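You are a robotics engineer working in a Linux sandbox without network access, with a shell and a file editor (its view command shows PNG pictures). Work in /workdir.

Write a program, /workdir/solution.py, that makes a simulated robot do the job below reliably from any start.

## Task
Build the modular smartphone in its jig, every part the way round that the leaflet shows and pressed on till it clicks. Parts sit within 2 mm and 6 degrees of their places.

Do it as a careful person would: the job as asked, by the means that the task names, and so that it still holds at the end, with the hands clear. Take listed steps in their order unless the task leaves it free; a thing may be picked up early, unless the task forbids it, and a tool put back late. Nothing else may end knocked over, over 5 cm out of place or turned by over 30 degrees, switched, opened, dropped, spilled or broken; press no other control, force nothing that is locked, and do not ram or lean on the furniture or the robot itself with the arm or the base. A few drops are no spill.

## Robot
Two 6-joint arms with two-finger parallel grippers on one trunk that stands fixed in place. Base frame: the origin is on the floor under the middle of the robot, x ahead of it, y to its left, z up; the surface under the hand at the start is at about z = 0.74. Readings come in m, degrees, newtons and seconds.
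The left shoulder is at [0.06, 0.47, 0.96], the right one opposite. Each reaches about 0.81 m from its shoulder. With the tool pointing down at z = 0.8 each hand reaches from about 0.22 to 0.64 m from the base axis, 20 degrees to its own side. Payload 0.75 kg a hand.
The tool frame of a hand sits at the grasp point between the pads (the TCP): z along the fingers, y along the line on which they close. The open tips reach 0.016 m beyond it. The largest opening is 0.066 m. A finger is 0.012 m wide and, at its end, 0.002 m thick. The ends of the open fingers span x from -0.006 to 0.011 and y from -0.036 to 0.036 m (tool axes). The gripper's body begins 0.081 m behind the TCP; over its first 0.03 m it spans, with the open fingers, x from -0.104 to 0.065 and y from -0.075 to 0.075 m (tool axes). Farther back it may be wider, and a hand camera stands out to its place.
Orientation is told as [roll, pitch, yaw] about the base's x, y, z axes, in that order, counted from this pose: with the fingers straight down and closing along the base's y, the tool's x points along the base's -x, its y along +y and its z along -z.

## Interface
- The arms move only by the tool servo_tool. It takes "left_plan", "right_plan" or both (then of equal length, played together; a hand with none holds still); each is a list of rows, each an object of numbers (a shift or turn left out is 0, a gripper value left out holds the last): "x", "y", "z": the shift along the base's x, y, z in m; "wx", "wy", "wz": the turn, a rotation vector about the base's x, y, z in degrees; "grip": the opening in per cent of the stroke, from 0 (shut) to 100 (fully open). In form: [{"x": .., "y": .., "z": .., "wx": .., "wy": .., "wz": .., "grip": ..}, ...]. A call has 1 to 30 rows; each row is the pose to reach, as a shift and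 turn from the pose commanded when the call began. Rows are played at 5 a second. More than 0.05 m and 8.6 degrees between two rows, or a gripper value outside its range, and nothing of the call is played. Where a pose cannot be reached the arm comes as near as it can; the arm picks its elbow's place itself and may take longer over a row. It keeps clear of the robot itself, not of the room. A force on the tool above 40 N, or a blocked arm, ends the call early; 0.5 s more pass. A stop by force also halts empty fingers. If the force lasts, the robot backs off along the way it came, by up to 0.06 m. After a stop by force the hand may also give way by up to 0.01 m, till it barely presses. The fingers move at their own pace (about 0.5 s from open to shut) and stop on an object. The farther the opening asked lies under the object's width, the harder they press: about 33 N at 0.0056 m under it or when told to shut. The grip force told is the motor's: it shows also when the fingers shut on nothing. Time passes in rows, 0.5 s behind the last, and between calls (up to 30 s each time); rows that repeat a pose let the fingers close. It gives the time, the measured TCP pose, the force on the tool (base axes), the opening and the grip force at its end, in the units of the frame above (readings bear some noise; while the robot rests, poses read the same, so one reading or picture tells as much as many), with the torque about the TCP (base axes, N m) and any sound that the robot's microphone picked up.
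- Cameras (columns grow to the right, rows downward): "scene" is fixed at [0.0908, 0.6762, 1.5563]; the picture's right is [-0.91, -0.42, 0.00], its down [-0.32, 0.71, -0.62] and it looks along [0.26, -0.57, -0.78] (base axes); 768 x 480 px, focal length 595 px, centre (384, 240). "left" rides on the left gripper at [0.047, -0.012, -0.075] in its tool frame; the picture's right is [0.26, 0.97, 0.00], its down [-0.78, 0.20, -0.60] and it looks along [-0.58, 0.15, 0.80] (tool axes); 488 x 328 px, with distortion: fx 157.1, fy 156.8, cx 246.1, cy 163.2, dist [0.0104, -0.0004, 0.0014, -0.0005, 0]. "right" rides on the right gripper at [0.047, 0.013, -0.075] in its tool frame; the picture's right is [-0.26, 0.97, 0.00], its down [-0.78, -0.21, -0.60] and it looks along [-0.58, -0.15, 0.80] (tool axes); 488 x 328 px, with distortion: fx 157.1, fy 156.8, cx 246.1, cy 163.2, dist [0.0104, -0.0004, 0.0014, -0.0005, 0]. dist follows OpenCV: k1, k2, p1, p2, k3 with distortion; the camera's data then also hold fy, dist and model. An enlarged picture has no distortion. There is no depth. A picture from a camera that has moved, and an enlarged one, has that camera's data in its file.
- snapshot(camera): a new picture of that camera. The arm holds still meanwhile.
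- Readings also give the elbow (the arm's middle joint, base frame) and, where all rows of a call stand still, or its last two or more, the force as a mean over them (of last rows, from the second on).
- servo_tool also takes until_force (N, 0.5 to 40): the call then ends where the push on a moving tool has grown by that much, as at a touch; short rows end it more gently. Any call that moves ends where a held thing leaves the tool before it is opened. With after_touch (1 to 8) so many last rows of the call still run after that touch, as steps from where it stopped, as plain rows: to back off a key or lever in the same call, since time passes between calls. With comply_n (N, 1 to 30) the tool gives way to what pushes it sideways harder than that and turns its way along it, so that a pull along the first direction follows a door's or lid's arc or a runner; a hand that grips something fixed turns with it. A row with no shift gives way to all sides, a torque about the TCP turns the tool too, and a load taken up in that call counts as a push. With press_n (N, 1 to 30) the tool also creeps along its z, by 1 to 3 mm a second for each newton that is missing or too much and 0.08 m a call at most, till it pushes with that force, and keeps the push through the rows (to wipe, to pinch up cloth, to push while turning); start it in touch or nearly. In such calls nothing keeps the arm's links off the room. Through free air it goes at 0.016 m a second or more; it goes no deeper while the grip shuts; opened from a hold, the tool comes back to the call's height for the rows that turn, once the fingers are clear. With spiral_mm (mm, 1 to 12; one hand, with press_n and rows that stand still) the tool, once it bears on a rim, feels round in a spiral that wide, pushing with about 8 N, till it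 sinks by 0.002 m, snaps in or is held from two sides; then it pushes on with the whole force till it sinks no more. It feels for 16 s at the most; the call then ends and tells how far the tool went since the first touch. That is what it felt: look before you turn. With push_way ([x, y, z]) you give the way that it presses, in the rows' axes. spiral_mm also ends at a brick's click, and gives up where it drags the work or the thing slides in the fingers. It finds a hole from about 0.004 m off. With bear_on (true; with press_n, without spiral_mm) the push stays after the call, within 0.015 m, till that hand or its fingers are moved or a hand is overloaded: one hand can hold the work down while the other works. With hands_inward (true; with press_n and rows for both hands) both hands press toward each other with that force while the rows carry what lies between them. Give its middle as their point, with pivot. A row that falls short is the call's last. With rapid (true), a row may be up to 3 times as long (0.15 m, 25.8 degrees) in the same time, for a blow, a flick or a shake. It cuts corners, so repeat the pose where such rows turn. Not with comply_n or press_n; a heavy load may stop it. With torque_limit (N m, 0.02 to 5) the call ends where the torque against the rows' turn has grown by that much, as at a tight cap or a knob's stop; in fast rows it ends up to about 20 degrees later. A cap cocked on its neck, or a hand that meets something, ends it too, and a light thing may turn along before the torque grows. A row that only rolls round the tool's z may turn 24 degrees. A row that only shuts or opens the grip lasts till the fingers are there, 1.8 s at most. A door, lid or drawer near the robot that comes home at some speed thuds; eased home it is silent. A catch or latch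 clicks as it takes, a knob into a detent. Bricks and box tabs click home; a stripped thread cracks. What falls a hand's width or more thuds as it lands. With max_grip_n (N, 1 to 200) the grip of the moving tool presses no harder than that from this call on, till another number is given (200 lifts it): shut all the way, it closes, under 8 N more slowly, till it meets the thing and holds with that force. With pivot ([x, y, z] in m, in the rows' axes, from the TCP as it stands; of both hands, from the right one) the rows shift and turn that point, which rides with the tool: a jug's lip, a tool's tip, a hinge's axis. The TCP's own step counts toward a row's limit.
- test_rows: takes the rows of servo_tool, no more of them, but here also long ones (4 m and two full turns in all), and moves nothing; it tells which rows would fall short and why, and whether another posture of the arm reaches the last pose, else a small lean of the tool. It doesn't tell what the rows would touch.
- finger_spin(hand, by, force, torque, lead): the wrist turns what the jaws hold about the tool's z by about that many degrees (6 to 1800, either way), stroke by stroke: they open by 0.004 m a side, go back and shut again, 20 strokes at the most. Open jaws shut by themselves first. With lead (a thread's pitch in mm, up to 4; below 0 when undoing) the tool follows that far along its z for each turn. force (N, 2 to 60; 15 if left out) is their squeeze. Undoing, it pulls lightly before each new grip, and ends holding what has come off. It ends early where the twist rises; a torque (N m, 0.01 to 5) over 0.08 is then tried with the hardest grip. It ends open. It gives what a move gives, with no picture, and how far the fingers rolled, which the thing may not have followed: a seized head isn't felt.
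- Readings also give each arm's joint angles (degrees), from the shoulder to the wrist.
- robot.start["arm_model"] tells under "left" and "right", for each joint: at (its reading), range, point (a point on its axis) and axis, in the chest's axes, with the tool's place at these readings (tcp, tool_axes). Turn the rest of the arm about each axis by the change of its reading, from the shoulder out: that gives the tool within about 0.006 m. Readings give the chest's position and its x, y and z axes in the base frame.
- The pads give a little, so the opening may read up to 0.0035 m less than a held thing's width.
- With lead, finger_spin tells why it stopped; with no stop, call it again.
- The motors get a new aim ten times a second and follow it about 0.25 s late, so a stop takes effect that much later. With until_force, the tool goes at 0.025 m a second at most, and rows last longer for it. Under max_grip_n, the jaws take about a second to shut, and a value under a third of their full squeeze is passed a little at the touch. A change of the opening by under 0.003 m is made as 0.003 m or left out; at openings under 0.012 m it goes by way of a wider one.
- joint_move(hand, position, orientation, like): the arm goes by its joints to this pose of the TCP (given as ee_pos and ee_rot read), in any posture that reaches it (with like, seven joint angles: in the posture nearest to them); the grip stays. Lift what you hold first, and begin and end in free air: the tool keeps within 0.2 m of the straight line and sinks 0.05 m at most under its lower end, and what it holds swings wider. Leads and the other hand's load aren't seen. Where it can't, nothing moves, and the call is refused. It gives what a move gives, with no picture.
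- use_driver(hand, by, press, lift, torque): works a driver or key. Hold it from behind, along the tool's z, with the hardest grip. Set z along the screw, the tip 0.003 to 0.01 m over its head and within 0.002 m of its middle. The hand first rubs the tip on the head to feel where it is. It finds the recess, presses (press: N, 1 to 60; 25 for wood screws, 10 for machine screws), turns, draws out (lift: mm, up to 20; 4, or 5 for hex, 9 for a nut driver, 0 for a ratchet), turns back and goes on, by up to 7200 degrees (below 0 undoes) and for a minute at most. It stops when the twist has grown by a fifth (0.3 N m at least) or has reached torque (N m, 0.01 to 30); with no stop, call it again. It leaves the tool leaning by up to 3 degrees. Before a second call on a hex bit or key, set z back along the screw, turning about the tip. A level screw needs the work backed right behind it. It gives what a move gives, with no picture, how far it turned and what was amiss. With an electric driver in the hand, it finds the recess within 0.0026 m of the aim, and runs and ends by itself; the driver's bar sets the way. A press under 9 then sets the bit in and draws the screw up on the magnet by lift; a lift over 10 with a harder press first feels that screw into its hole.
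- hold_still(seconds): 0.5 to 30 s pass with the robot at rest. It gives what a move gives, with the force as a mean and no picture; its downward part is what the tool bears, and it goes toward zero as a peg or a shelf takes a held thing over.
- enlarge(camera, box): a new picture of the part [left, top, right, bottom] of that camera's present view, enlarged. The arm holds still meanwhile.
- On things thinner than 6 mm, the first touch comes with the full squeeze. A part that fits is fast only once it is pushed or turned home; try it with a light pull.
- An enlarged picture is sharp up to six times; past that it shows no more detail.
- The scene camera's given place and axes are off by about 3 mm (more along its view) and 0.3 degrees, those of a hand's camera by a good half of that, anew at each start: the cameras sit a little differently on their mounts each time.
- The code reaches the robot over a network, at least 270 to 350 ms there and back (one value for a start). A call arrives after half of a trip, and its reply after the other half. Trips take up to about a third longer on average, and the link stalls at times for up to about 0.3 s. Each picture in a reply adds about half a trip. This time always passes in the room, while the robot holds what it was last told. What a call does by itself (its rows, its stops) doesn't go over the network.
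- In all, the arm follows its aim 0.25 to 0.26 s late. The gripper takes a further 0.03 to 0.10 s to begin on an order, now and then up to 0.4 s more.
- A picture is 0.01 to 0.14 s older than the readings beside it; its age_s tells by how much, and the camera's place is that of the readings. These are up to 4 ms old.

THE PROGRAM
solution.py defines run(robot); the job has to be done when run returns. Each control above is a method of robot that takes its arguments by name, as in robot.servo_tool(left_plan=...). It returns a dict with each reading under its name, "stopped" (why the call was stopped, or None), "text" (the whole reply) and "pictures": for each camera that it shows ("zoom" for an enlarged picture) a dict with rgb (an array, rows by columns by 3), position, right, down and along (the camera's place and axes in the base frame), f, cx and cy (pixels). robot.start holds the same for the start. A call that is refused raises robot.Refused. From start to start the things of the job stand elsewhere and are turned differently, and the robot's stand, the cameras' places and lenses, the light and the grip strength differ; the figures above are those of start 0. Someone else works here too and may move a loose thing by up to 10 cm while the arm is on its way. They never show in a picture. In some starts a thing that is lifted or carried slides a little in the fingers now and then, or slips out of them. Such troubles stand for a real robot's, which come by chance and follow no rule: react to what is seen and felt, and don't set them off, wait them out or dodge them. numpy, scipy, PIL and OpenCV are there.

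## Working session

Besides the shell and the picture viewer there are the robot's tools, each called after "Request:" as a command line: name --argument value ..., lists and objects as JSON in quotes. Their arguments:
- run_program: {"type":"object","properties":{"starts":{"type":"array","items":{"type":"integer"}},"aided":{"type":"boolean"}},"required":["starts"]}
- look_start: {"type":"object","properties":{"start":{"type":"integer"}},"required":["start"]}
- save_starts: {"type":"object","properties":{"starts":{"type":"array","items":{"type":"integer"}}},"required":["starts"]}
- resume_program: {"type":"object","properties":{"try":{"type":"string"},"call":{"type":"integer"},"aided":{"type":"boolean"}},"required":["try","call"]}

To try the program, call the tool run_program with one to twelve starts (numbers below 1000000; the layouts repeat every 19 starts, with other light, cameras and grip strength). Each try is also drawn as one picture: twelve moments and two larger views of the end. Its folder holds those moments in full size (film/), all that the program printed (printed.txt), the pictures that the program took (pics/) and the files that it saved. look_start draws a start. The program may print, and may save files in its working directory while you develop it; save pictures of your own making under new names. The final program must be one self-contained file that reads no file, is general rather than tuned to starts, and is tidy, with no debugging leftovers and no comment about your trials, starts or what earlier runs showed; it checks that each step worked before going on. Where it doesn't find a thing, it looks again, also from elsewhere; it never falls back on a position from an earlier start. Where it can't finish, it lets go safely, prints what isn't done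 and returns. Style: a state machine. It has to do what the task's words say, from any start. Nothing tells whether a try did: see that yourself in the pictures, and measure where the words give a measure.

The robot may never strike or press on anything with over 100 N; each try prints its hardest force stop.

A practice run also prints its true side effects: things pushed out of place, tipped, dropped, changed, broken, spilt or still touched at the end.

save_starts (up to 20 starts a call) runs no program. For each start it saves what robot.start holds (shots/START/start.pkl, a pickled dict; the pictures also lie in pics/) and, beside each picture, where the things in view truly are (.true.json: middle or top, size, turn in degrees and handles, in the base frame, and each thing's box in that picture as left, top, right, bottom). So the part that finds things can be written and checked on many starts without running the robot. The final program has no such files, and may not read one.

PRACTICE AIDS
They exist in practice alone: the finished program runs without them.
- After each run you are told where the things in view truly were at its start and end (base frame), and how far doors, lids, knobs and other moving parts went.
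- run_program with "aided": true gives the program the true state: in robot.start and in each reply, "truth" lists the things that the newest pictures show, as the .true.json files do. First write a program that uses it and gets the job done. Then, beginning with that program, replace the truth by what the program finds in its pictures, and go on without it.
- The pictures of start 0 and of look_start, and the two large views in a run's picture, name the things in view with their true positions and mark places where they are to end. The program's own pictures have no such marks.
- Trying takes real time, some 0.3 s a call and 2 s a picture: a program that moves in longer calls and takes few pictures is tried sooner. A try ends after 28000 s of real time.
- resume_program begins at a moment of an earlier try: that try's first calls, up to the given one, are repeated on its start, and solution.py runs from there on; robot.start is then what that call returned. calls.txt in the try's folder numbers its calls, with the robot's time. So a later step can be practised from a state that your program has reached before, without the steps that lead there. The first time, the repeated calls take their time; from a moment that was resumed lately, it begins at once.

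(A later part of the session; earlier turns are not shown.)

```bash
cd /workdir; cat dev/p0_head.py dev/p1_models.tpl | cut -c1-220
```

```text
"""Builds the modular smartphone in its jig.

The things of the job are described as small solid models. Their edges are
fitted to the pictures, which tells where a hand truly is, where a part lies and
how it sits in the fingers. A state machine takes the parts in the leaflet's
order: find, pick, set into the pocket, press till it clicks, check.

Lengths are in mm, poses are 4 x 4 matrices in the base frame.
"""
import copy
import itertools

import cv2
import numpy as np
from scipy.spatial import ConvexHull
from scipy.spatial.transform import Rotation

UP = np.array([0.0, 0.0, 1.0])
FINGERS_DOWN = np.diag([-1.0, 1.0, -1.0])


# ---------------------------------------------------------------- geometry

def pose(at=(0, 0, 0), turn=None):
    matrix = np.eye(4)
    matrix[:3, 3] = at
    if turn is not None:
        matrix[:3, :3] = turn
    return matrix


def about(axis, degrees):
    """The turn about the x, y or z axis, or about several in a row."""
    return Rotation.from_euler(axis, degrees, degrees=True).as_matrix()


def flat(x, y, z, yaw=0.0):
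    return pose((x, y, z), about("z", yaw))


def inverse(matrix):
    return pose(-matrix[:3, :3].T @ matrix[:3, 3], matrix[:3, :3].T)


def apply(matrix, points):
    return np.asarray(points, float) @ matrix[:3, :3].T + matrix[:3, 3]


def to_vector(matrix):
    """A pose as its shift and its rotation vector in degrees."""
    return np.r_[matrix[:3, 3], Rotation.from_matrix(matrix[:3, :3]).as_rotvec(degrees=True)]


def from_vector(vector):
    return pose(vector[:3], Rotation.from_rotvec(vector[3:], degrees=True).as_matrix())


def difference(first, second):
    """How far one pose is from another, along and about the base's axes."""
    return to_vector(pose((first - second)[:3, 3], first[:3, :3] @ second[:3, :3].T))


def raised(matrix, height):
    return pose(height * UP) @ matrix


def yaw_of(matrix):
    return np.degrees(np.arctan2(matrix[1, 0], matrix[0, 0]))


def tilt_of(matrix):
    return np.degrees(np.arccos(np.clip(matrix[2, 2], -1, 1)))


def wrap(degrees, period=360.0):
    return (degrees + period / 2) % period - period / 2


def unit(vectors):
    return vectors / (np.linalg.norm(vectors, axis=-1, keepdims=True) + 1e-12)


# ------------------------------------------------------------------ models

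BLACK, SLATE, GREY, WHITE = (28, 28, 32), (70, 74, 84), (120, 122, 128), (200, 200, 205)
STEEL, GOLD, NAVY, PINK = (165, 165, 168), (200, 155, 50), (25, 35, 85), (175, 130, 145)
CREAM, BOARD, BENCH, ORANGE = (190, 186, 170), (165, 163, 156), (100, 130, 155), (200, 95, 40)


class Solid:
    """A convex solid between two rings of corners. A shiny one may look light or dark;
    of a vague one only the bulk is known, so it hides things but its edges aren't used."""

    def __init__(self, low, high, colour, shiny=False, vague=False):
        self.corners = np.vstack([low, high]).astype(float)
        self.colour, self.shiny, self.vague = np.array(colour, float), shiny, vague
        self.planes = np.unique(ConvexHull(self.corners).equations.round(5), axis=0)
        n = len(low)
        edges = [(n + i, n + (i + 1) % n) for i in range(n)]
        if np.linalg.norm(self.corners[0] - self.corners[n]) > 0.35:
            edges += [(i, (i + 1) % n) for i in range(n)]
            edges += [(i, n + i) for i in range(n) if n == 4]
        self.edges = np.array(edges)


def ring(x, y, length, width, z, radius=0.0):
    """The corners of a rectangle, rounded by radius."""
    arc = np.radians(np.linspace(0, 90, 4 if radius < 3 else 8) if radius else [45])
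    points = [(x + sx * (length / 2 - radius) + radius * np.cos(a + k * np.pi / 2),
               y + sy * (width / 2 - radius) + radius * np.sin(a + k * np.pi / 2), z)
              for k, (sx, sy) in enumerate([(1, 1), (-1, 1), (-1, -1), (1, -1)]) for a in arc]
    return np.array(points)


def block(x, y, length, width, bottom, top, colour, radius=0.0, **looks):
    return Solid(ring(x, y, length, width, bottom, radius), ring(x, y, length, width, top, radius), colour, **looks)


def disc(x, y, diameter, bottom, top, colour, **looks):
    angles = np.linspace(0, 2 * np.pi, 32 if diameter > 8 else 16, endpoint=False)
    rim = np.c_[x + diameter / 2 * np.cos(angles), y + diameter / 2 * np.sin(angles), np.zeros(len(angles))]
    return Solid(rim + bottom * UP, rim + top * UP, colour, **looks)


def fence(x, y, length, width, bottom, top, colour, play=<play=0.24>, wall=<wall=1.28>, bevel=<bevel=1.13>, **looks):
    """The four bevelled walls of a pocket for a part of that length and width."""
    section = (play, bottom), (play, top - bevel), (play + wall, top), (play + wall, bottom)
    corners = np.stack([ring(x, y, length + 2 * out, width + 2 * out, z) for out, z in section], axis=1)
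    return [Solid(corners[i - 1], corners[i], colour, **looks) for i in range(4)]


def camera_module(size, height, colour, lens, glass, top):
    return [block(0, 0, size, size, 0, height, colour, shiny=colour == STEEL),
            disc(0, 0, lens, height, top, BLACK), disc(0, 0, glass, top, top + 0.05, NAVY)]


def plug_socket(x, y, z):
    return fence(x, y, <sockx=6>, <socky=7>, z, z + <sockh=1.5>, BLACK) + [block(x, y, 3, 5, z, z + <sockpad=0.2>, GOLD)]


def contact(x, length, z, width=3.0):
    return block(x, 0, width, length, z, z + 0.1, GOLD)


# Each part has its origin in the middle of its underside, and the phone's axes: x along the
# phone away from its cameras, y across it toward the rear cameras.
SHAPES = {
    "battery": [block(0, 0, 56, 60, 0, <bath=5.61>, (42, 42, 48)),
                block(<bandx=-24.56>, 0, <bandl=6.88>, <bandw=58.97>, <bath>, <bath> + 0.1, (190, 160, 40)),
                block(<barx=-3.84>, <bary=-19.37>, <barl=24.3>, <barw=9.27>, <bath>, <bath> + 0.1, WHITE)],
    "logic board": [block(0, 0, 24, 40, 0, <logh=3>, (35, 85, 58)),
                    block(<chipx=0>, <chipy=-7>, <chipl=12>, <chipl>, <logh>, <logh> + <chiph=0.2>, BLACK),
                    *fence(<shx=0>, <shy=-7>, 18, 22, <logh>, <logh> + <shfh=1.6>, STEEL, shiny=True),
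                    *plug_socket(<lsx=4>, <lsy=13.8>, <logh>)],
    "silver camera": camera_module(15, <silh=5.26>, STEEL, <sill=12.64>, <silg=7.32>, <silt=6.03>),
    "gold camera": camera_module(12, <golh=4.85>, (185, 145, 45), <goll=10>, <golg=5.96>, <golt=5.75>),
    "earpiece": [block(0, 0, 8, 16, 0, <earh=4.24>, SLATE), block(0, 0, <earl=5.73>, <earw=12.68>, <earh>, <earh> + 0.1, (135, 142, 155)),
                 *[disc(<eaox=-0.3> + <eadx=1.46> * x, <eaoy=0.28> + <eady=1.42> * y, <eadd=0.81>, <earh>, <earh> + 0.15, BLACK) for x in (-1, 0, 1) for y in np.arange(-3.5, 4)]],
    "red camera": camera_module(9, <redh=4.26>, (160, 35, 30), <redl=7.5>, <redg=4.39>, <redt=5.39>),
    "chip shield": [block(0, 0, 18, 22, 0, <shih=3.66>, STEEL, shiny=True),
                    *[disc(x, y, <shid=1.5>, <shih>, <shih> + 0.05, BLACK) for x in (-<shix=5>, <shix>) for y in (-<shiy=7>, 0, <shiy>)]],
    "vibration module": [block(0, 0, 11, 11, 0, <vibh=4.01>, (170, 95, 45)), disc(0, 0, <vibd=7.3>, <vibh>, <vibh> + 0.1, STEEL)],
    "headphone module": [block(0, 0, 14, 8, 0, <heah=5>, (110, 55, 150)), contact(<heax=-4.99>, <heal=6.13>, <heah>)],
    "socket board": [block(0, 0, 14, 28, 0, <soch=3>, (45, 75, 150)),
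                     block(<usbx=3.55>, <usby=-6.97>, <usbl=6.71>, <usbw=7.98>, <soch>, <usbh=5.34>, STEEL, 1.0, shiny=True),
                     *plug_socket(<ssx=-3.5>, <ssy=3.8>, <soch>)],
    "card reader": [block(0, 0, 18, 20, 0, <carh=4.07>, WHITE), contact(<carx=-6.77>, <carl=15.01>, <carh>),
                    block(<cplx=2>, 0, <cpll=12.6>, <cplw=15>, <carh>, <carh> + 0.1, STEEL, shiny=True)],
    "speaker": [block(0, 0, 18, 28, 0, <speh=4.62>, BLACK), contact(<spex=-6.51>, <spel=14.23>, <speh>),
                block(<grix=2.17>, 0, <gril=11.15>, <griw=22.21>, <speh>, <speh> + 0.1, (135, 142, 155))],
    "flex strip": [block(0, 0, <flexl=100>, <flexw=7.1>, <flexz=2.29>, <flexz> + 0.3, (175, 105, 35)),
                   block(0, 0, <stil=22>, <flexw>, <flexz>, <stih=5.18>, SLATE),
                   *[block(x, 0, <plul=6>, <pluw=7>, 0, <flexz>, BLACK) for x in (-<plux=50.5>, <plux>)],
                   *[block(x, 0, <plul>, <pluw>, <flexz>, <pluh=2.78>, STEEL, shiny=True) for x in (-<plux>, <plux>)]],
    "back shell": [block(0, 0, <shel=152>, <shew=72>, 0, <sheh=10.5>, ORANGE, <sher=7>),
                   disc(<knox=6>, 0, <knod=34>, <knob=14.5>, <knot=21>, BLACK), disc(<knox>, 0, 24, <sheh>, <knob>, BLACK, vague=True),
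                   disc(<knox>, 0, 31.5, <knot>, 22, BLACK),
                   *fence(<bfx=-52>, <bfy=22>, 40, 20, <sheh>, <sheh> + <bfh=1.5>, ORANGE, vague=True),
                   disc(<ho1x=-62>, <hoy=22>, <hol1=11.7>, <sheh>, <sheh> + 0.05, (100, 100, 100)), disc(<ho2x=-42>, <hoy>, <hol2=8.7>, <sheh>, <sheh> + 0.05, (100, 100, 100))],
    "lens bezel": [block(0, 0, 40, 20, 0, <bezh=3.73>, BLACK, <bezr=1.02>),
                   *[disc(x, 0, d, <bezh>, <bezh> + 0.2, WHITE) for x, d in ((-10, <bez1=15.11>), (10, <bez2=10.1>))],
                   *[disc(x, 0, d, <bezh>, <bezh> + 0.3, NAVY) for x, d in ((-10, <bez3=12.32>), (10, <bez4=7.39>))]],
}
SIZES = {name: solids[0].corners.max(0) * (2, 2, 1) for name, solids in SHAPES.items()}

# The middles of the pockets in the frame, whose origin is the middle of its floor.
POCKETS = {
    "battery": (0, 0), "logic board": (<p1x=-45>, <p1y=-10>), "silver camera": (<p2x=-62>, <p2y=22>), "gold camera": (<p3x=-42>, <p3y=22>),
    "earpiece": (<p4x=-66.5>, <p4y=-1>), "red camera": (<p5x=-66>, <p5y=-23>), "vibration module": (<p6x=63>, <p6y=-24>),
    "headphone module": (<p7x=62.5>, <p7y=24>), "socket board": (<p8x=63.5>, <p8y=0>), "card reader": (<p9x=42>, <p9y=20.5>), "speaker": (<pax=42>, <pay=-17>),
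}
FLOOR_HEIGHT = <floorh=18>


def jig_shape():
    plate, rim = <jigz=-4.33>, <rimz=-0.42>
    solids = [block(0, 0, <jigl=195.12>, <jigw=111.64>, -FLOOR_HEIGHT, plate, CREAM, <jigr=6.02>),
              block(0, 0, <nestl=153.74>, <nestw=74.22>, plate, plate + 0.1, (85, 82, 72)),
              *fence(0, 0, <nestl>, <nestw>, plate, rim, CREAM, 0, <rimw=5.18>, 0),
              block(0, 0, 152, 72, plate, <frz=-0.1>, BLACK, <frr=7.56>), block(0, 0, <flol=148.03>, <flow=68.25>, -0.3, 0, GREY, <flor=5.23>)]
    for side in (-1, 1):
        solids += [block(0, side * <lipy=33.6>, <lipl=134>, <lipt=1.2>, 0, <liph=3>, SLATE, vague=True),
                   block(side * <lipx=73.6>, 0, <lipt>, <lipw=54>, 0, <liph>, SLATE, vague=True)]
        solids += [disc(side * 90, y, 8, plate, plate + <scrh=1>, STEEL, vague=True) for y in (-48, 48)]
    for name, (x, y) in POCKETS.items():
        length, width, _ = SIZES[name]
        solids += fence(x, y, length, width, 0, <wallh=1.7>, BLACK)
        if name in ("silver camera", "gold camera", "earpiece", "red camera", "vibration module"):
            solids.append(block(x, y, <padw=3.07>, <padw>, 0, 0.1, GOLD))
        else:
            solids.append(block(x - length / 2 + <padin=2.52>, y, <padw>, <padf=0.6> * width, 0, 0.1, GOLD))
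    return solids


# Where the parts are laid out on the posts of the two boards.
BOARDS = {
    "left board": {"logic board": (60, 65), "socket board": (65, -70), "gold camera": (0, 0), "earpiece": (60, -5),
                   "card reader": (-60, 0), "vibration module": (0, 70), "chip shield": (-60, 70), "lens bezel": (-35, -70)},
    "right board": {"silver camera": (-60, -15), "red camera": (0, -15), "speaker": (55, 65),
                    "headphone module": (60, -10), "flex strip": (0, -78)},
}
BOARD_TOP, POST_TOP = <boardh=4.24>, 12.0


def board_shape(name):
    solids = [block(0, 0, 200, 230, 0, BOARD_TOP, BOARD, <boardr=8>)]
    for part, (x, y) in BOARDS[name].items():
        length, width, _ = SIZES[part]
        if part == "flex strip":
            solids += [block(x + end, y, 8, 16, BOARD_TOP, POST_TOP, PINK, vague=True) for end in (-50, 50)]
        else:
            solids.append(block(x, y, max(length - 6, 5), max(width - 6, 5), BOARD_TOP, POST_TOP, PINK))
    if name == "right board":
        solids.append(block(<pinkx=-45>, <pinky=65>, <pinkl=50>, <pinkw=54>, BOARD_TOP, POST_TOP, PINK))
    return solids


SHAPES["jig"] = jig_shape()
SHAPES.update({name: board_shape(name) for name in BOARDS})
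SIZES.update({name: SHAPES[name][0].corners.max(0) * (2, 2, 1) for name in ("jig", *BOARDS)})

# The fingertips' straight ends, in the tool's axes.
TIP_X, TIP_Z, TIP_WIDTH = <tipx=2.5>, 16.0, <tipw=10.14>


def finger_shape(side):
    """A finger whose inner face ends in the plane y = 0, and that stands out to one side."""
    back, front = TIP_X - TIP_WIDTH / 2, TIP_X + TIP_WIDTH / 2
    end = [(back, <fi0=-0.06>, <fz0=15.89>), (front, <fi0>, TIP_Z), (<fx0=7.36>, <fo0=1.79>, <fz1=16>), (back, <fo0>, <fz0>)]
    middle = [(<fb1=-12.46>, <fi1=2.66>, -12), (<ff1=12.79>, <fi2=1.58>, -12), (<ff2=12.9>, <fo1=14.1>, -12), (<fb1>, <fo1>, -12)]
    root = [(x, y, z) for z, xs, ys in ((-60, (-26, 30), (4, 42)), (-20, (-12, 16), (3, 24))) for x in xs for y in ys]
    mirror = np.array([1, side, 1])
    return [Solid(mirror * middle, mirror * end, BLACK), Solid(mirror * root[:4], mirror * root[4:], BLACK, vague=True)]


FINGERS = {side: finger_shape(side) for side in (-1, 1)}


class Body:
    def __init__(self, name, at, solids=None):
        self.name, self.pose, self.solids = name, at, solids or SHAPES[name]

    def moved(self, at):
        return Body(self.name, at, self.solids)

    def corners(self):
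        return apply(self.pose, np.vstack([solid.corners for solid in self.solids]))

    def around(self, margin):
        """The corners of a box that leaves margin mm around the body."""
        length, width, height = SIZES[self.name]
        return apply(self.pose, np.vstack([ring(0, 0, length + 2 * margin, width + 2 * margin, z) for z in (0, height)]))


def distance(points, bodies):
    """About how far each point is from the nearest of these bodies; below zero inside one."""
    nearest = np.full(points.shape[:-1], np.inf)
    for body in bodies:
        local = apply(inverse(body.pose), points)
        for solid in body.solids:
            nearest = np.minimum(nearest, (local @ solid.planes[:, :3].T + solid.planes[:, 3]).max(-1))
    return nearest


def fingers(tool, opening):
    return [Body("finger", tool @ pose((0, side * opening / 2, 0)), FINGERS[side]) for side in (-1, 1)]
```

```bash
cd /workdir; cat dev/p2_vision.py
```

```text
# ------------------------------------------------------------------ vision

class Picture:
    """A picture without distortion, and the pose of the camera that took it."""

    def __init__(self, data):
        self.rgb = data["rgb"].astype(np.float32)
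        self.size = np.array(self.rgb.shape[1::-1])
        self.f, self.centre = data["f"], np.array([data["cx"], data["cy"]]) - 0.5
        axes = Rotation.from_matrix(np.array([data["right"], data["down"], data["along"]]).T)
        self.pose = pose(1000 * np.array(data["position"]), axes.as_matrix())

    def moved(self, at):
        other = copy.copy(self)
        other.pose = at
        return other

    def project(self, points):
        """The pixels of points, and their depths."""
        local = apply(inverse(self.pose), points)
        return self.centre + self.f * local[..., :2] / np.maximum(local[..., 2:], 1.0), local[..., 2]

    def rays(self, pixels):
        return np.c_[(pixels - self.centre) / self.f, np.ones(len(pixels))] @ self.pose[:3, :3].T

    def shows(self, points, margin=3):
        pixels, depth = self.project(points)
        return (depth > 15) & np.all((pixels > margin) & (pixels < self.size - 1 - margin), axis=-1)

    def colours(self, pixels):
        pixels = pixels.astype(np.float32)
        return cv2.remap(self.rgb, pixels[..., 0], pixels[..., 1], cv2.INTER_CUBIC, borderMode=cv2.BORDER_REPLICATE)


def enlarge(robot, camera, view, points):
    """An enlarged picture of the part of a camera's view that holds these points."""
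    pixels = np.clip(view.project(points)[0], 0, view.size)
    low, high = pixels.min(0), pixels.max(0)
    size = view.size * np.clip(np.max((high - low) / view.size), 1 / 6, 0.99)
    corner = np.clip((low + high - size) / 2, 0.1, view.size - size - 0.1)
    reply = robot.enlarge(camera=camera, box=np.r_[corner, corner + size].tolist())
    return Picture(reply["pictures"]["zoom"]).moved(view.pose)


class Cast:
    """What the models say a camera sees at some pixels."""

    def __init__(self, picture, pixels, bodies):
        count = len(pixels)
        self.depth, self.body = np.full(count, np.inf), np.full(count, -1)
        self.colour = np.tile(np.array(BENCH, float), (count, 1))
        self.shiny, self.vague = np.zeros(count, bool), np.zeros(count, bool)
        rays, (us, vs) = picture.rays(pixels), pixels.T.copy()
        for number, body in enumerate(bodies):
            to_camera = inverse(picture.pose) @ body.pose
            eye, local_rays = inverse(to_camera)[:3, 3], rays @ body.pose[:3, :3]
            for solid in body.solids:
                corners = apply(to_camera, solid.corners)
                if corners[:, 2].max() < 1:
                    continue
                outline = picture.centre + picture.f * corners[:, :2] / np.maximum(corners[:, 2:], 0.01)
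                low, high = outline.min(0), outline.max(0)
                near = np.flatnonzero((us >= low[0]) & (us <= high[0]) & (vs >= low[1]) & (vs <= high[1]))
                if len(near):
                    self.meet(solid, number, body.pose[2, :3], eye, local_rays[near], near)

    def meet(self, solid, number, up, eye, rays, near):
        slope = solid.planes[:, :3] @ rays.T + 1e-12
        reach = -(solid.planes[:, :3] @ eye + solid.planes[:, 3])[:, None] / slope
        entries = np.where(slope < 0, reach, -np.inf)
        enter, leave = entries.max(0), np.where(slope > 0, reach, np.inf).min(0)
        hit = (enter < leave) & (enter > 0) & (enter < self.depth[near])
        light = 0.7 + 0.3 * np.maximum(solid.planes[:, :3] @ up, 0)
        index = near[hit]
        self.depth[index], self.body[index] = enter[hit], number
        self.colour[index] = solid.colour * light[entries[:, hit].argmax(0), None]
        self.shiny[index], self.vague[index] = solid.shiny, solid.vague


class Edges:
    """Points on the visible edges of some bodies, with the change of colour across each."""

    def __init__(self, picture, bodies, others, spacing=4.0):
        starts, ends, owner = [], [], []
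        for number, body in enumerate(bodies):
            for solid in body.solids:
                if not solid.vague:
                    corners = apply(body.pose, solid.corners)
                    starts.append(corners[solid.edges[:, 0]])
                    ends.append(corners[solid.edges[:, 1]])
                    owner.append(np.full(len(solid.edges), number))
        starts, ends, owner = np.vstack(starts), np.vstack(ends), np.concatenate(owner)
        depth = np.maximum(picture.project((starts + ends) / 2)[1], 80)
        lengths = np.linalg.norm(ends - starts, axis=1) * picture.f / depth / spacing
        counts = (lengths + np.arange(len(lengths)) * 0.618 % 1).astype(int)
        edge = np.repeat(np.arange(len(counts)), counts)
        share = (np.arange(len(edge)) - (np.cumsum(counts) - counts)[edge] + 0.5) / counts[edge]
        points = starts[edge] + share[:, None] * (ends - starts)[edge]
        inside = picture.shows(points)
        edge, share, points = edge[inside], share[inside], points[inside]
        pixels, depth = picture.project(points)
        along = unit(picture.project(points + 0.1 * unit((ends - starts)[edge]))[0] - pixels)
        normals = along[:, ::-1] * (1, -1)
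        seen = Cast(picture, np.vstack([pixels + step * normals for step in (0, -1.2, 1.2)]), bodies + others)
        colour, body = seen.colour.reshape(3, -1, 3), seen.body.reshape(3, -1)
        contrast = colour[2] - colour[1]
        keep = ((seen.depth[:len(points)] > depth - 0.08) & ~seen.vague.reshape(3, -1).any(0)
                & (np.linalg.norm(contrast, axis=1) > 0.36 * (colour[1:].mean((0, 2)) + 40))
                & np.any(body[1:] == owner[edge], axis=0))
        shiny = seen.shiny.reshape(3, -1)[1:]
        self.either_way = (shiny.any(0) & (np.where(shiny[..., None], 999, colour[1:]).min((0, 2)) > 65))[keep]
        self.points, self.normals, self.contrast = points[keep], normals[keep], unit(contrast[keep])
        self.owner, self.edge, self.share = owner[edge][keep], edge[keep], share[keep]
        self.blur = np.maximum(0.25 * picture.f / depth[keep], 1.0)

    def find(self, picture, points, reach):
        """How far along its normal the picture shows each point's edge, and how clearly (0 to 1)."""
        steps = np.arange(-np.ceil(reach) - 2, np.ceil(reach) + 2.1)
        lines = picture.project(points)[0][:, None] + steps[:, None] * self.normals[:, None]
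        along = self.normals[:, None, ::-1] * (1, -1)
        profile = sum(picture.colours(lines + k * along) for k in (-1, 0, 1)) / 3
        change = (profile[:, 2:] - profile[:, :-2]) / (profile.mean((1, 2), keepdims=True) + 40)
        total = np.linalg.norm(change, axis=2)
        wanted = np.einsum("nsc,nc->ns", change, self.contrast)
        score = np.where(self.either_way[:, None], 0.7 * total, wanted - 0.4 * np.sqrt(np.maximum(total ** 2 - wanted ** 2, 0)))
        before, middle, after = score[:, :-2], score[:, 1:-1], score[:, 2:]
        clear = np.where((middle > before) & (middle >= after), np.clip((middle - 0.04) / 0.16, 0, 1), 0)
        best = np.argmax(clear * np.sqrt(np.abs(middle)) * np.exp(-(steps[2:-2] / reach) ** 2), axis=1)
        rows = np.arange(len(best))
        a, b, c = before[rows, best], middle[rows, best], after[rows, best]
        return steps[2:-2][best] + np.clip((c - a) / (2 * (2 * b - a - c) + 1e-9), -0.5, 0.5), clear[rows, best]

    def slopes(self, picture, points, frame):
        """The motion of each point along its normal, in pixels, per mm and degree that frame moves."""
        local = apply(inverse(picture.pose), points)
        gradient = np.c_[self.normals, -np.sum(self.normals * local[:, :2], axis=1) / local[:, 2]] * picture.f / local[:, 2:]
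        gradient = gradient @ picture.pose[:3, :3].T @ frame[:3, :3]
        return np.c_[gradient, np.radians(np.cross(apply(inverse(frame), points), gradient))]


class Fit:
    """Moves bodies as one till their edges lie on those of a picture.

    The others stay and only hide things. doubt is how far the bodies may be off along and about the
    axes of frame, after the motion start. The outcome is the motion in the base frame, and the share
    of the edges that were found, in all (score) and for each body (found).
    """

    def __init__(self, picture, bodies, others, frame, doubt, reaches, start=np.eye(4)):
        self.motion, self.score, self.found = start, 0.0, {}
        frame, prior, step = from_vector(to_vector(start @ frame)), np.diag(1 / np.square(doubt)), np.zeros(6)
        for reach in reaches:
            drawn = self.motion
            edges = Edges(picture, [body.moved(drawn @ body.pose) for body in bodies], others)
            if len(edges.points) < 15:
                return
            for _ in range(3):
                points = apply(self.motion @ inverse(drawn), edges.points)
                offsets, clarity = edges.find(picture, points, reach)
                slopes = edges.slopes(picture, points, frame @ from_vector(step))
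                change, trust = np.zeros(6), min(1.0, 50 / len(offsets))
                for width in (reach, 0.6 * reach, 0.4 * reach, 0.3 * reach):
                    weights = trust * clarity / (1 + ((offsets - slopes @ change) / width) ** 2) ** 2
                    information = slopes.T @ (weights[:, None] * slopes) + prior
                    change = np.linalg.solve(information, slopes.T @ (weights * offsets) - prior @ step)
                step = step + change
                self.motion = frame @ from_vector(step) @ inverse(frame) @ start
        good = clarity * (np.abs(offsets - slopes @ change) < edges.blur)
        self.score = good.mean()
        self.found = {body.name: good[edges.owner == k].mean() for k, body in enumerate(bodies) if np.sum(edges.owner == k) >= 15}


def outlines(image, valid):
    """The colour gradients of a top view, levelled so that weak and strong edges count alike."""
    smooth = cv2.GaussianBlur(np.log(np.maximum(image, 0).astype(np.float32) + 30), (0, 0), 1.0)
    gradient = np.dstack([cv2.Sobel(smooth, cv2.CV_32F, *way, scale=0.125) for way in ((1, 0), (0, 1))])
    gradient /= np.sqrt(np.sum(gradient ** 2, axis=2, keepdims=True) + 0.06 ** 2)
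    return gradient * cv2.erode(valid.astype(np.uint8), np.ones((5, 5)))[..., None]


def search(picture, bodies, hiding, middle, span, yaws, grain, count=1):
    """Slides and turns bodies about middle, over a top view of the picture with grain mm to the
    pixel. Returns the motions to the best few places."""
    corners = np.vstack([body.corners() for body in bodies])
    half = int(np.linalg.norm(corners[:, :2] - middle[:2], axis=1).max() / grain) + 5
    slide = int(span / grain)

    def grid(cells):
        xs, ys = np.meshgrid(*[np.arange(-cells, cells + 1) * grain] * 2)
        return middle + np.dstack([xs, ys, 0 * xs])

    ground = grid(half + slide)
    pixels, valid = picture.project(ground)[0], picture.shows(ground, 1)
    if hiding:
        valid[valid] = Cast(picture, pixels[valid], hiding).body < 0
    fine = grain * picture.f / picture.project(middle)[1]
    soft = copy.copy(picture)
    soft.rgb = cv2.GaussianBlur(picture.rgb, (0, 0), max(0.3, 0.35 * fine))
    view = outlines(soft.colours(pixels), valid)
    patch = picture.project(grid(half))[0].reshape(-1, 2)
    shape, matches, model, drawn_at = (2 * half + 1,) * 2, [], None, None
    for yaw in yaws:
        turn = pose(middle) @ flat(0, 0, 0, yaw) @ pose(-middle)
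        if model is None or abs(yaw - drawn_at) > 20:
            drawn = Cast(picture, patch, [body.moved(turn @ body.pose) for body in bodies])
            model, drawn_at = drawn.colour.reshape(*shape, 3).astype(np.float32), yaw
        turned = cv2.warpAffine(model, cv2.getRotationMatrix2D((half, half), drawn_at - yaw, 1), shape, borderValue=BENCH)
        template = outlines(turned, np.ones(shape, bool))
        match = sum(cv2.matchTemplate(view[..., k:k + 3], template[..., k:k + 3], cv2.TM_CCORR) for k in (0, 3))
        matches.append(match / np.sum(template ** 2))
    best, which, hits = np.max(matches, axis=0), np.argmax(matches, axis=0), []
    for _ in range(count):
        u, v = cv2.minMaxLoc(best)[3]
        hits.append(pose(middle) @ flat((u - slide) * grain, (v - slide) * grain, 0, yaws[which[v, u]]) @ pose(-middle))
        cv2.circle(best, (u, v), max(3, half // 2), -1, -1)
    return hits


def match(picture, bodies, others, frame, doubt, span, turn):
    """Fits bodies near where they are thought to be. A fit that reaches farther, or starts from where a
    search within span mm and turn degrees finds them, is taken only if it is clearly better."""
    best, wide = (Fit(picture, bodies, others, frame, doubt, reaches) for reaches in ((4, 3, 2), (16, 8, 4, 2)))
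    if wide.score > best.score + 0.04:
        best = wide
    if best.score < 0.7:
        middle = bodies[0].pose[:3, 3]
        grain = max(np.hypot(*SIZES[bodies[0].name][:2]) / 120, picture.project(middle)[1] / picture.f, 0.3)
        start, = search(picture, bodies, [], middle, span, np.arange(-turn, turn + 1, 4), grain)
        found = Fit(picture, bodies, others, frame, doubt, (12, 6, 3, 2), start)
        if found.score > best.score + 0.08:
            best = found
    return best
```

```bash
cd /workdir; cat dev/p3_arm.py
```

```text
# -------------------------------------------------------------------- arms

UPPER_ARM, FOREARM, HAND = 305.9, 300.0, 199.7
STROKE = 66.0
TOUCH = 3.0  # N that tell that a hand bears on something
SHOULDER = np.eye(6)[1]
# For each joint, in degrees: how far its aim has to lead before it overcomes its friction,
# and how far it strays from move to move.
STICKING = np.array([0.22, 0.25, 0.4, 0.03, 0.03, 0.3])
STRAYING = np.array([0.12, 0.12, 0.2, 0.13, 0.22, 0.15])
STIFFNESS = np.radians([43, 265, 227, 78, 37, 10])  # N m to the degree
WEIGHTS = np.array([9.1, 4.7, 2.3])  # N at the elbow, the wrist and the tool that make the arm sag


class Trouble(Exception):
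    """A step didn't work."""


class Arm:
    """One arm with its hand and camera.

    tip is the true pose of the middle between the fingertips' ends. It is reckoned from the readings,
    the joints' offsets that were learnt from pictures, and what the last picture left over.
    """

    def __init__(self, robot, side):
        self.robot, self.side = robot, side
        start = robot.start
        self.shoulder = 1000 * (start["chest position"] + np.array(start["arm_model"][side]["point"][1]) @ start["chest axes"])
        self.offsets, self.shift, self.turn = np.zeros(6), np.eye(4), np.eye(4)
        self.displacement, self.doubt = np.zeros(3), np.diag([1.5, 1.5, 1.5, 3, 3, 3, 5, 5, 5]) ** 2
        self.held, self.oriented = None, False
        self.clicks, self.pops = 0, []  # how often a catch was heard to take, and where the hand was when one let go
        self.keep_off = 20.0  # from the robot and the leaflet
        self.relax()
        self.tip_in_tool = pose((TIP_X, 0, TIP_Z))
        self.read(start)
        self.first_view = Picture(start["pictures"][side])
        self.mount = inverse(self.forward(self.joints)) @ self.first_view.pose

    def forward(self, joints):
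        """The tool's pose for these angles: waist, shoulder, elbow, roll, pitch and twist."""
        upper = about("ZY", joints[:2])
        fore = upper @ about("y", joints[2])
        hand = fore @ about("ZYZ", joints[3:])
        return pose(self.shoulder + UPPER_ARM * upper[:, 2] + FOREARM * fore[:, 2] + HAND * hand[:, 2], hand)

    def backward(self, tool):
        """The angles for a pose of the tool, or for each of a list of poses."""
        x, y, z = (tool[..., :3, 3] - HAND * tool[..., :3, 2] - self.shoulder).T
        elbow = np.arccos(np.clip((x * x + y * y + z * z - UPPER_ARM ** 2 - FOREARM ** 2) / (2 * UPPER_ARM * FOREARM), -1, 1))
        lift = np.arctan2(np.hypot(x, y), z) - np.arctan2(FOREARM * np.sin(elbow), UPPER_ARM + FOREARM * np.cos(elbow))
        waist = np.arctan2(y, x)
        xs, ys, zs = (about("zy", -np.degrees([waist, lift + elbow]).T) @ tool[..., :3, :3]).T
        return np.degrees([waist, lift, elbow, np.arctan2(zs[1], zs[0]), np.arccos(zs[2]), np.arctan2(ys[2], -xs[2])]).T

    def true_tool(self, joints):
        return self.shift @ self.forward(joints + self.offsets) @ self.turn

    def joints_for(self, tip):
        return self.backward(inverse(self.shift) @ tip @ inverse(self.turn @ self.tip_in_tool)) - self.offsets

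    @property
    def tip(self):
        return self.tip_at(self.joints)

    @property
    def view(self):
        return self.first_view.moved(self.true_tool(self.joints) @ self.mount)

    def bodies(self):
        """The fingers, and what they hold."""
        tool = self.true_tool(self.joints)
        return fingers(tool, self.opening) + ([self.held.moved(self.tip @ self.held.pose)] if self.held else [])

    def photo(self, points):
        return enlarge(self.robot, self.side, self.view, points)

    def learn(self, tool, doubt):
        """Takes in where a picture shows the tool to be, with that doubt along and about the base's axes."""
        def miss(errors):
            return difference(pose(errors[6:]) @ self.forward(self.joints + errors[:6]), tool)
        errors = before = np.r_[self.offsets, self.displacement]
        for _ in range(3):
            slopes = np.transpose([miss(errors + step) - miss(errors - step) for step in 0.5 * np.eye(9)])
            gain = self.doubt @ slopes.T @ np.linalg.inv(slopes @ self.doubt @ slopes.T + np.diag(doubt) ** 2)
            errors = before - gain @ (miss(errors) + slopes @ (before - errors))
        self.doubt = self.doubt - gain @ slopes @ self.doubt + 0.001 * np.eye(9)
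        self.offsets, self.displacement, self.oriented = errors[:6], errors[6:], True
        model = self.forward(self.joints + self.offsets)
        self.shift, self.turn = pose((tool - model)[:3, 3]), pose(turn=model[:3, :3].T @ tool[:3, :3])

    def calibrate(self):
        """Finds the open fingertips in the camera's picture."""
        tool = self.true_tool(self.joints)
        picture = self.photo(apply(tool, [(x, y, TIP_Z) for x in (-12, 12) for y in (-42, 42)]))
        fit = Fit(picture, self.bodies(), [], self.tip, (3, 3, 3, 0.05, 0.05, 0.05), (20, 12, 6, 3, 2))
        if fit.score > 0.6:
            self.mount = inverse(fit.motion @ tool) @ picture.pose
        return fit.score > 0.6

    def tip_at(self, joints):
        return self.true_tool(joints) @ self.tip_in_tool

    def miss(self, tip):
        return difference(self.tip, tip)

    def levers(self, joints):
        """How the fingertips move along and about the base's axes for a degree of each joint."""
        return np.transpose([difference(self.tip_at(joints + step), self.tip_at(joints - step)) for step in 0.5 * np.eye(6)])

    def leaning(self, force):
        """How far the joints' aims have to lead for the fingertips to push down with this force."""
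        return -np.degrees(force * self.levers(self.joints)[2]) / 1000 / STIFFNESS

    def command_for(self, joints):
        """The pose to be commanded for the sagging arm to rest at these angles."""
        def energy(angles):
            tool = self.forward(angles)
            return WEIGHTS @ (UPPER_ARM * np.cos(np.radians(angles[1])), tool[2, 3] - HAND * tool[2, 2], tool[2, 3]) / 1000
        torques = np.degrees([energy(joints + step) - energy(joints - step) for step in 0.5 * np.eye(6)])
        return self.forward(joints + torques / STIFFNESS)

    def sticking(self, joints):
        """The shoulder sticks the more, the farther the arm reaches out."""
        return self.friction + SHOULDER * np.linalg.norm((self.forward(joints)[:3, 3] - self.shoulder)[:2]) / 1000

    def read(self, reply):
        side = self.side
        turn = about("xyz", reply[side + "_ee_rot"]) @ np.diag([-1.0, 1.0, -1.0])
        self.joints = self.backward(pose(1000 * np.array(reply[side + "_ee_pos"]), turn))
        self.force = np.array(reply.get(side + "_mean force", reply[side + "_wrist_force"]))
        self.opening = 1000 * reply[side + "_grip_width"]
        self.squeezing = reply[side + "_grasp_force"] > 3 and self.opening > 2
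        heard = "".join(line for line in reply["text"].splitlines() if line.startswith("heard"))
        self.clicks += heard.count("snap") + heard.count("click")
        self.pops += [self.tip[:3, 3]] * heard.count("pop")

    def play(self, aims, opening=None):
        """Leads the joints' aim through these angles, a row for each, or more where the step is long."""
        played = [self.joints + self.lead]
        for joints in aims:
            step = np.linalg.norm(difference(self.forward(joints), self.forward(played[-1])).reshape(2, 3), axis=1)
            played += list(np.linspace(played[-1], joints, 2 + int(np.max(step / (40, 7))))[1:])
        grip = {} if opening is None else {"grip": float(np.clip(100 * opening / STROKE, 0, 100))}
        for first in range(0, len(played) - 1, 30):
            start, *tools = [self.command_for(joints) for joints in played[first:first + 31]]
            steps = [(difference(tool, start) / (1000, 1000, 1000, 1, 1, 1)).round(6).tolist() for tool in tools]
            rows = [dict(zip(("x", "y", "z", "wx", "wy", "wz"), step), **grip) for step in steps]
            reply = self.robot.servo_tool(**{self.side + "_plan": rows})
            self.read(reply)
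            self.keep_off += 5 * ("robot's body" in reply["text"])
            if reply["stopped"] or "out of reach" in reply["text"]:
                self.relax()
                raise Trouble(reply["stopped"] or "the arm falls short")
        self.lead = played[-1] - self.joints

    def relax(self):
        """Forgets what was learnt about the joints' aims and friction."""
        self.lead, self.friction = np.zeros(6), STICKING.copy()
        self.unsure = np.array([np.diag([1.0, 0.4 * band]) ** 2 for band in STICKING])

    def follow(self, path, ways, opening=None):
        """Moves through these angles in free air. Each joint is led by its friction in the way that it
        goes, and is left at rest in the end. Where the joints stop tells about their aims and friction."""
        travelled = np.abs(path[-1] - self.joints).max()
        aims = [joints + way * self.sticking(joints) for joints, way in zip([self.joints, *path], [ways[0], *ways])]
        self.play(aims + aims[-1:] * 2 + [path[-1]], opening)
        self.unsure += np.diag([0.03 + min(0.03 * travelled, 0.7), 0.01]) ** 2
        slopes = np.c_[np.ones(6), ways[-1]]
        spread = np.einsum("jab,jb->ja", self.unsure, slopes)
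        noise = STRAYING ** 2 + ((1 - np.abs(ways[-1])) * 2 * self.friction) ** 2
        gain = spread / (np.sum(spread * slopes, axis=1) + noise)[:, None]
        self.unsure -= gain[:, :, None] * spread[:, None, :]
        self.friction = np.clip(self.friction + gain[:, 1] * self.lead, 0, 3 * STICKING)
        self.lead = self.lead * (1 - gain[:, 0])

    def lowest(self, tip):
        """The height of the fingertips at that pose, or of the lowest corner of what they hold."""
        return apply(tip, self.held.corners() if self.held else np.zeros((1, 3)))[:, 2].min()

    def line(self, start, end):
        """Joint angles close together between these two. The wrist keeps over a straight line,
        and rises where the turning hand would dip."""
        first, last = self.forward(start), self.forward(end)
        heights = [self.lowest(self.tip_at(joints)) for joints in (start, end)]
        path = [start]
        for share in np.linspace(0, 1, 31)[1:]:
            blend = first + share * (last - first)
            tool = pose(blend[:3, 3] - HAND * blend[:3, 2] + HAND * unit(blend[:3, 2]), np.c_[blend[:3, :2], unit(blend[:3, 2])])
            joints = np.r_[self.backward(tool)[:5], start[5] + share * (end[5] - start[5])]
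            dip = np.interp(share, (0, 1), heights) - self.lowest(self.tip_at(joints))
            path.append(self.backward(raised(self.forward(joints), max(dip, 0))))

    def travel(self, *tips, opening=None):
        """Goes through these poses on straight lines."""
        path, ways = [self.joints], []
        for tip in tips:
            line = self.line(path[-1], self.joints_for(tip))
            tools = [self.forward(joints) for joints in line]
            steps = np.array([difference(a, b) for a, b in zip(tools, tools[1:])]).reshape(-1, 2, 3)
            rows = np.r_[0, np.cumsum((np.linalg.norm(steps, axis=2) / (20, 6)).max(1))]
            marks = np.linspace(0, rows[-1], int(rows[-1]) + 2)
            leg = np.transpose([np.interp(marks, rows, angles) for angles in line.T])
            path += list(leg[1:])
            ways += list(np.clip(np.diff(leg, axis=0) / 0.08, -1, 1))
        self.follow(path[1:], ways, opening)

    def nearest(self, tip, slack):
        """The joint angles for a short move. Waist, elbow and twist stick, so they stay where they
        are nearly right, and the wrist makes up for it."""
        joints = self.joints_for(tip)
        free = np.abs(joints - self.joints) >= slack * np.array([0.25, 0, 0.6, 0, 0, 0.5])
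        joints = np.where(free, joints, self.joints)
        weights = np.array([1, 1, 1, 0.05, 0.05, 0.3])
        wanted = weights * difference(tip, self.tip_at(joints))
        joints[free] += np.linalg.lstsq(weights[:, None] * self.levers(joints)[:, free], wanted, rcond=None)[0]
        return joints

    def step(self, tip, slack=1.0):
        """A short, slow move."""
        joints = self.nearest(tip, slack)
        rows = 1 + int(np.linalg.norm(self.miss(tip)[:3]) / 2.5)
        self.follow(np.linspace(self.joints, joints, rows + 1)[1:], [np.clip((joints - self.joints) / 0.08, -1, 1)] * rows)

    def settle(self, tip, tolerance, touch=0.0):
        """Short moves till the fingertips are within tolerance of that pose: sideways, upright and in degrees.
        It will also do if they bear on something up to touch mm above it."""
        for attempt in range(20):
            miss, allowed = self.miss(tip), np.array(tolerance)[[0, 0, 1, 2, 2, 2]] * (1 + attempt / 15)
            if np.all(np.abs(miss) <= allowed):
                return
            if self.force[2] > 5 and 0 < miss[2] < touch and np.all(np.abs(np.delete(miss / allowed, 2)) < 2):
                return self.relax()
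            if self.force[2] > 8 and attempt:
                break
            self.step(tip)
        self.relax()
        raise Trouble("the hand doesn't come to its place")

    def land(self, tip, slack):
        """Sinks from a little above, by the shoulder alone, till the fingertips or what they hold bear at
        about that pose. Tells whether they do."""
        joints = self.nearest(tip, slack)
        sticking, poised = self.sticking(joints), np.where(SHOULDER, self.joints, joints)
        aims = [poised + np.clip((joints - self.joints) / 0.08, -1, 1) * sticking * (1 - SHOULDER)] * 2 + [poised + SHOULDER * sticking]
        for beyond in (2, 4.5, 7):
            end = joints + SHOULDER * (sticking + self.leaning(2.5) - beyond / self.levers(joints)[2, 1])
            self.play(aims + list(np.linspace(aims[-1], end, 6)[1:]) + [end] * 2)
            if self.force[2] > TOUCH or self.miss(tip)[2] < -2:
                break
            aims = [end]
        return self.force[2] > TOUCH

    def landings(self, target, slack, tries):
        """Lands at the pose that target() gives, and as long as the caller asks for more, lifts and lands
        again, aiming off by what the landings missed so far."""
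        missed = np.zeros(3)
        for attempt in range(tries):
            aim = pose(-missed / (attempt + 2)) @ target()
            self.land(aim, slack)
            missed[:2] += np.clip(self.miss(aim)[:2], -2, 2)
            yield attempt
            self.step(raised(target(), max(self.miss(target())[2], 0) + 4))

    def bears_at(self, height):
        """A picture tells least well how far off the held part is. Corrects that by the height at which it is
        known to bear, and tells whether it was about there."""
        part = self.bodies()[-1].pose
        ray, below = part[:3, 3] - self.view.pose[:3, 3], height - part[2, 3]
        self.held.pose = inverse(self.tip) @ pose(0.6 * np.clip(below, -2.5, 2.5) * ray / ray[2]) @ part
        return abs(below) < 2

    def press(self, forces):
        """Pushes down with one force after the other till something clicks or the fingertips slide, and eases off."""
        joints, start, clicks, lean = self.joints, self.tip, self.clicks, self.leaning(1.0)
        poised = joints + SHOULDER * self.sticking(joints)
        for low, high in zip([4, *forces], forces):
            self.play([poised + force * lean for force in [*np.linspace(low, high, 4), high, high]])
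            if self.clicks > clicks or self.force[2] > 31 or np.hypot(*self.miss(start)[:2]) > 1.8:
                break
        self.play([poised + share * high * lean for share in (0.6, 0.3, 0)] + [self.joints] * 2)

    def ease_off(self):
        self.play([self.joints] * 2)

    def grip(self, opening):
        self.play([self.joints + self.lead] * 3, opening)
```

```bash
cd /workdir; cat dev/p4_plan.py
```

```text
# ---------------------------------------------------------------- planning

TABLE = 740.0
CARRY = 790.0  # the height at which the fingertips, or what they hold, cross the bench
CLEAR = 270.0  # and how far they then stay ahead of the robot

# The leaflet's order, with each part's seat in the frame.
SEATS = {name: (*POCKETS[name], 0) for name in ("battery", "logic board", "silver camera", "gold camera", "earpiece", "red camera")}
SEATS["chip shield"] = (-45, -17, 3)
SEATS.update({name: (*POCKETS[name], 0) for name in ("vibration module", "headphone module", "socket board", "card reader", "speaker")})
SEATS.update({"flex strip": (9.5, 3.8, 4), "back shell": (0, 0, 0.4), "lens bezel": (-52, 22, 11.5)})

RESTING_HEIGHT = 1.2  # a part lies that far above its seat till it is pressed
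# These parts look the same when turned by so many degrees.
SYMMETRY = {"silver camera": 90, "gold camera": 90, "red camera": 90, "vibration module": 90,
            "earpiece": 180, "chip shield": 180, "flex strip": 180}

# Where the fingertips take hold of a part, how they are turned, the width that they close on,
# and a cost for holds that are less sure.
HOLDS = {name: [((0, 0, 2.2 if name == "battery" else 1.0 if SIZES[name][2] < 4 else 1.6), turn, SIZES[name][across], 0)
                for turn, across in ((0, 1), (90, 0))] for name in SEATS}
HOLDS.update({"socket board": [((0, 0, 1.0), 0, 28, 0), ((0, -8.5, 1.0), 90, 14, 3)],
              "flex strip": [((0, 0, 2.6), 0, 7.1, 0), ((0, 0, 3.2), 90, 22, 3)],
              "back shell": [((6, 0, 16), turn, 33.4, 0) for turn in range(0, 180, 30)]})
SPARES = {9: 0.0, 6: 0.4, 4: 1.2}  # how much wider than a part the fingers may open to take it, and at what cost
# Where a part is pressed.
PRESS_POINTS = {name: (0, 0, SHAPES[name][-1].corners[:, 2].max()) for name in SEATS}
PRESS_POINTS.update({"flex strip": (0, 0, 5.2), "back shell": (6, 0, 22)})

TILTS = np.arange(-40, 41, 4)
RELAY_COST = 2.5
# The outermost points of a hand, from the middle between its fingertips.
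HAND_POINTS = np.array([(x, side * y, z) for side in (-1, 1) for x, y, z in (
    (-104, 20, -100), (-28, 72, -95), (20, 72, -95), (58, 15, -92), (39, 20, -76),
    (-20, 58, -68), (19, 58, -75), (-18, 52, -50), (15, 54, -50))], float)
ROBOT = Body("robot", np.eye(4), [block(0, 0, 362, 1300, 800, 842, BLACK, vague=True),
                                  *[disc(60, y, 160, 842, 1000, BLACK, vague=True) for y in (-470, 470)]])


def leaning_tip(point, turn, tilt, shift):
    """A pose of the fingertips, tilted about the line on which they close. Their lower corner is at the
    height of point, and their middle is moved by shift so that this corner comes nearer to it."""
    lift = TIP_WIDTH / 2 * abs(np.sin(np.radians(tilt)))
    return pose(point, about("z", turn) @ FINGERS_DOWN) @ pose((np.sign(tilt) * shift, 0, -lift), about("y", tilt))


def crowding(tips, openings, obstacles):
    """A cost for how near the fingers come to other things, at each of these poses and openings."""
    outline = np.array([(x * (5 + 0.25 * up), side * (out + 0.45 * up), -up, 1)
                        for x in (-1, 0, 1) for side in (-1, 1) for out, up in ((0.1, 0), (2, 0), (2, 2), (2, 5), (2, 12))])
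    points = outline + openings[:, None, None] / 2 * np.sign(outline) * (0, 1, 0, 0)
    near = [body for body in obstacles if distance(tips[0, :3, 3], [body]) < 70]
    return 0.4 * np.maximum(1 - distance((points @ tips.transpose(0, 2, 1))[..., :3], near).min(1), 0) ** 2


class Grips:
    """The ways to hold a part: the poses of the fingertips in the part's axes, and the widths that they close on."""

    def __init__(self, name):
        ways = [(leaning_tip(point, turn + half, tilt, min(abs(tilt) / 6, 2.5)), width, cost + max(width + 9 - STROKE, 0))
                for point, turn, width, cost in HOLDS[name] for half in (0, 180) for tilt in TILTS]
        self.poses, self.widths, self.costs = map(np.array, zip(*ways))


def strain(arm, tips, jig):
    """How awkward each of these poses of the fingertips is for an arm; infinite where it is out of reach.
    The hand keeps away from the robot, and from the leaflet, which leans back beyond the work."""
    _, _, elbow, roll, pitch, twist = arm.joints_for(tips).T
    raised_elbow = arm.joints_for(raised(tips, 40))[:, 2]
    tilt = np.degrees(np.arccos(np.clip(-tips[:, 2, 2], -1, 1)))
    slant = np.degrees(np.arccos(-tips[:, 2, :3] @ unit(arm.tip_in_tool[:3, 3] - arm.mount[:3, 3])))
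    hand = HAND_POINTS @ tips[:, :3, :3].transpose(0, 2, 1) + tips[:, None, :3, 3]
    leaflet = np.maximum(jig[0, 3] + 95, tips[:, :1, 3] + 45) + 0.5 * (hand[..., 2] - TABLE) - hand[..., 0]
    room = np.minimum(distance(hand, [ROBOT]), leaflet).min(1)
    cost = (tilt / 18) ** 2 + (slant / 70) ** 2 + np.maximum(34 - elbow, 0) / 12 + (twist / 400) ** 2 + (np.maximum(arm.keep_off - room, 0) / 6) ** 2
    return np.where((elbow > 22) & (raised_elbow > 18) & (pitch > 12) & (np.abs(roll) < 100) & (np.abs(twist) < 165), cost, np.inf)


def easiest(arms, tips, jig, extra=0.0):
    """The arm and the pose that are least awkward, with an extra cost for each pose."""
    costs = np.array([strain(arm, tips, jig) for arm in arms]) + extra
    if not np.isfinite(costs.min()):
        raise Trouble("out of reach")
    arm, way = np.unravel_index(costs.argmin(), costs.shape)
    return arms[arm], tips[way]


def viewpoints(arms, point, height, turns=(0,)):
    """Poses of the fingertips that point at a place from that far, upright or leaning toward a shoulder."""
    tips = []
    for arm, turn, tilt in itertools.product(arms, turns, range(0, 51, 5)):
        lean = Rotation.from_rotvec(tilt * unit(np.cross(UP, arm.shoulder - point)), degrees=True).as_matrix()
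        tips.append(pose(point, lean @ about("z", turn) @ FINGERS_DOWN) @ pose((0, 0, -height)))
    return np.array(tips)


def pressing_pose(name, seat, others, arms, jig):
    """The arm and the pose for pressing a part with the shut fingers. The push has to go through the part's
    middle, so fingers that lean bear on it with their lower corner. Upright ones keep it level."""
    ways = list(itertools.product(range(0, 360, 30), TILTS))
    tips = seat @ np.array([leaning_tip(PRESS_POINTS[name], turn, tilt, TIP_WIDTH / 2 * np.cos(np.radians(tilt))) for turn, tilt in ways])
    arm, tip = easiest(arms, tips, jig, 2 * crowding(tips, np.zeros(len(tips)), others) + [1.0 * (tilt != 0) for _, tilt in ways])
    return arm, raised(tip, RESTING_HEIGHT)


def resting_places(part, others, arms, front):
    """Level poses for a part with free room around: on a board, on its pad, or on the table between the other
    things and its front edge. Those that are nearest to both shoulders are taken, and those nearest to the part."""
    boards = [body for body in others if body.name in BOARDS]
    length, width, _ = SIZES[part.name]
    corners = np.vstack([body.corners() for body in [part, *others]])[:, :2]
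    nearest = front + max(length, width, 50) / 2
    outline = ConvexHull(np.vstack([corners, corners * (0, 1) + (nearest - 10, 0)]))
    grid = np.array(list(itertools.product(*map(np.arange, (nearest, outline.min_bound[1]), outline.max_bound, (6, 10)))))
    grid = grid[(grid @ outline.equations[:, :2].T + outline.equations[:, 2]).max(1) < -9]
    outer = np.array([(x * length, y * width, 0) for x in np.linspace(-0.5, 0.5, 9) for y in (-0.5, 0, 0.5)])
    feet = outer * (1.2 if length > 90 else 0.7) + (3, 0, 0) * np.sign(outer) - UP
    places = []
    for level in (TABLE, TABLE + BOARD_TOP, TABLE + POST_TOP):
        higher = [Body(body.name, body.pose, [solid]) for body in others for solid in body.solids[:None if body in boards else 2]
                  if apply(body.pose, solid.corners)[:, 2].max() > level + 1]
        spots = np.c_[grid, np.full(len(grid), level)]
        spots = spots[(distance(spots, higher) > min(length, width) / 2 + 11) & ((level == TABLE) | (distance(spots - UP, boards) < 0))]
        orders = [np.argsort(np.max([np.linalg.norm(spots - end, axis=1) for end in ends], axis=0))[:120]
                  for ends in ([arm.shoulder for arm in arms], [part.pose[:3, 3]])]
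        for yaw, order in itertools.product(yaw_of(boards[-1].pose) + np.arange(0, 360, 30), orders):
            turn, at = about("z", yaw), spots[order, None]
            free = distance(at + outer @ turn.T, higher).min(1) > 11
            free &= (level == TABLE) | (distance(at + feet @ turn.T, boards).max(1) < 0)
            places += [pose(spot, turn) for spot in at[free, 0][:30:10]]
    return places


class Route:
    """How a part gets from where it lies toward its seat: the arm, the grip, and where it is set down.
    If no one grip suits both places, the part is first set down in between and taken anew."""

    def __init__(self, part, seat, others, arms, jig, front):
        grips = Grips(part.name)
        parts = [body for body in others if body.name in SEATS]

        def costs(at):
            return np.array([strain(arm, at @ grips.poses, jig) for arm in arms])

        opened = np.array([crowding(part.pose @ grips.poses, grips.widths + spare - 1, others) + cost for spare, cost in SPARES.items()])
        taking = costs(part.pose) + opened.min(0) + grips.costs
        seating = costs(seat) + crowding(seat @ grips.poses, grips.widths + 4, parts) + grips.costs
        self.goal, total = seat, taking + seating
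        self.cost = total.min()
        if self.cost > taking.min() + seating.min() + RELAY_COST:
            for place in resting_places(part, others, arms, front):
                resting = costs(place)
                cost = (taking + resting).min() + (resting + seating).min() + RELAY_COST
                if cost < self.cost:
                    self.goal, self.cost, total = place, cost, taking + resting
        if not np.isfinite(self.cost):
            raise Trouble("out of reach")
        arm, way = np.unravel_index(total.argmin(), total.shape)
        self.arm, self.grip, self.width, self.last = arms[arm], grips.poses[way], grips.widths[way], self.goal is seat
        self.spare = list(SPARES)[opened[:, way].argmin()]
```

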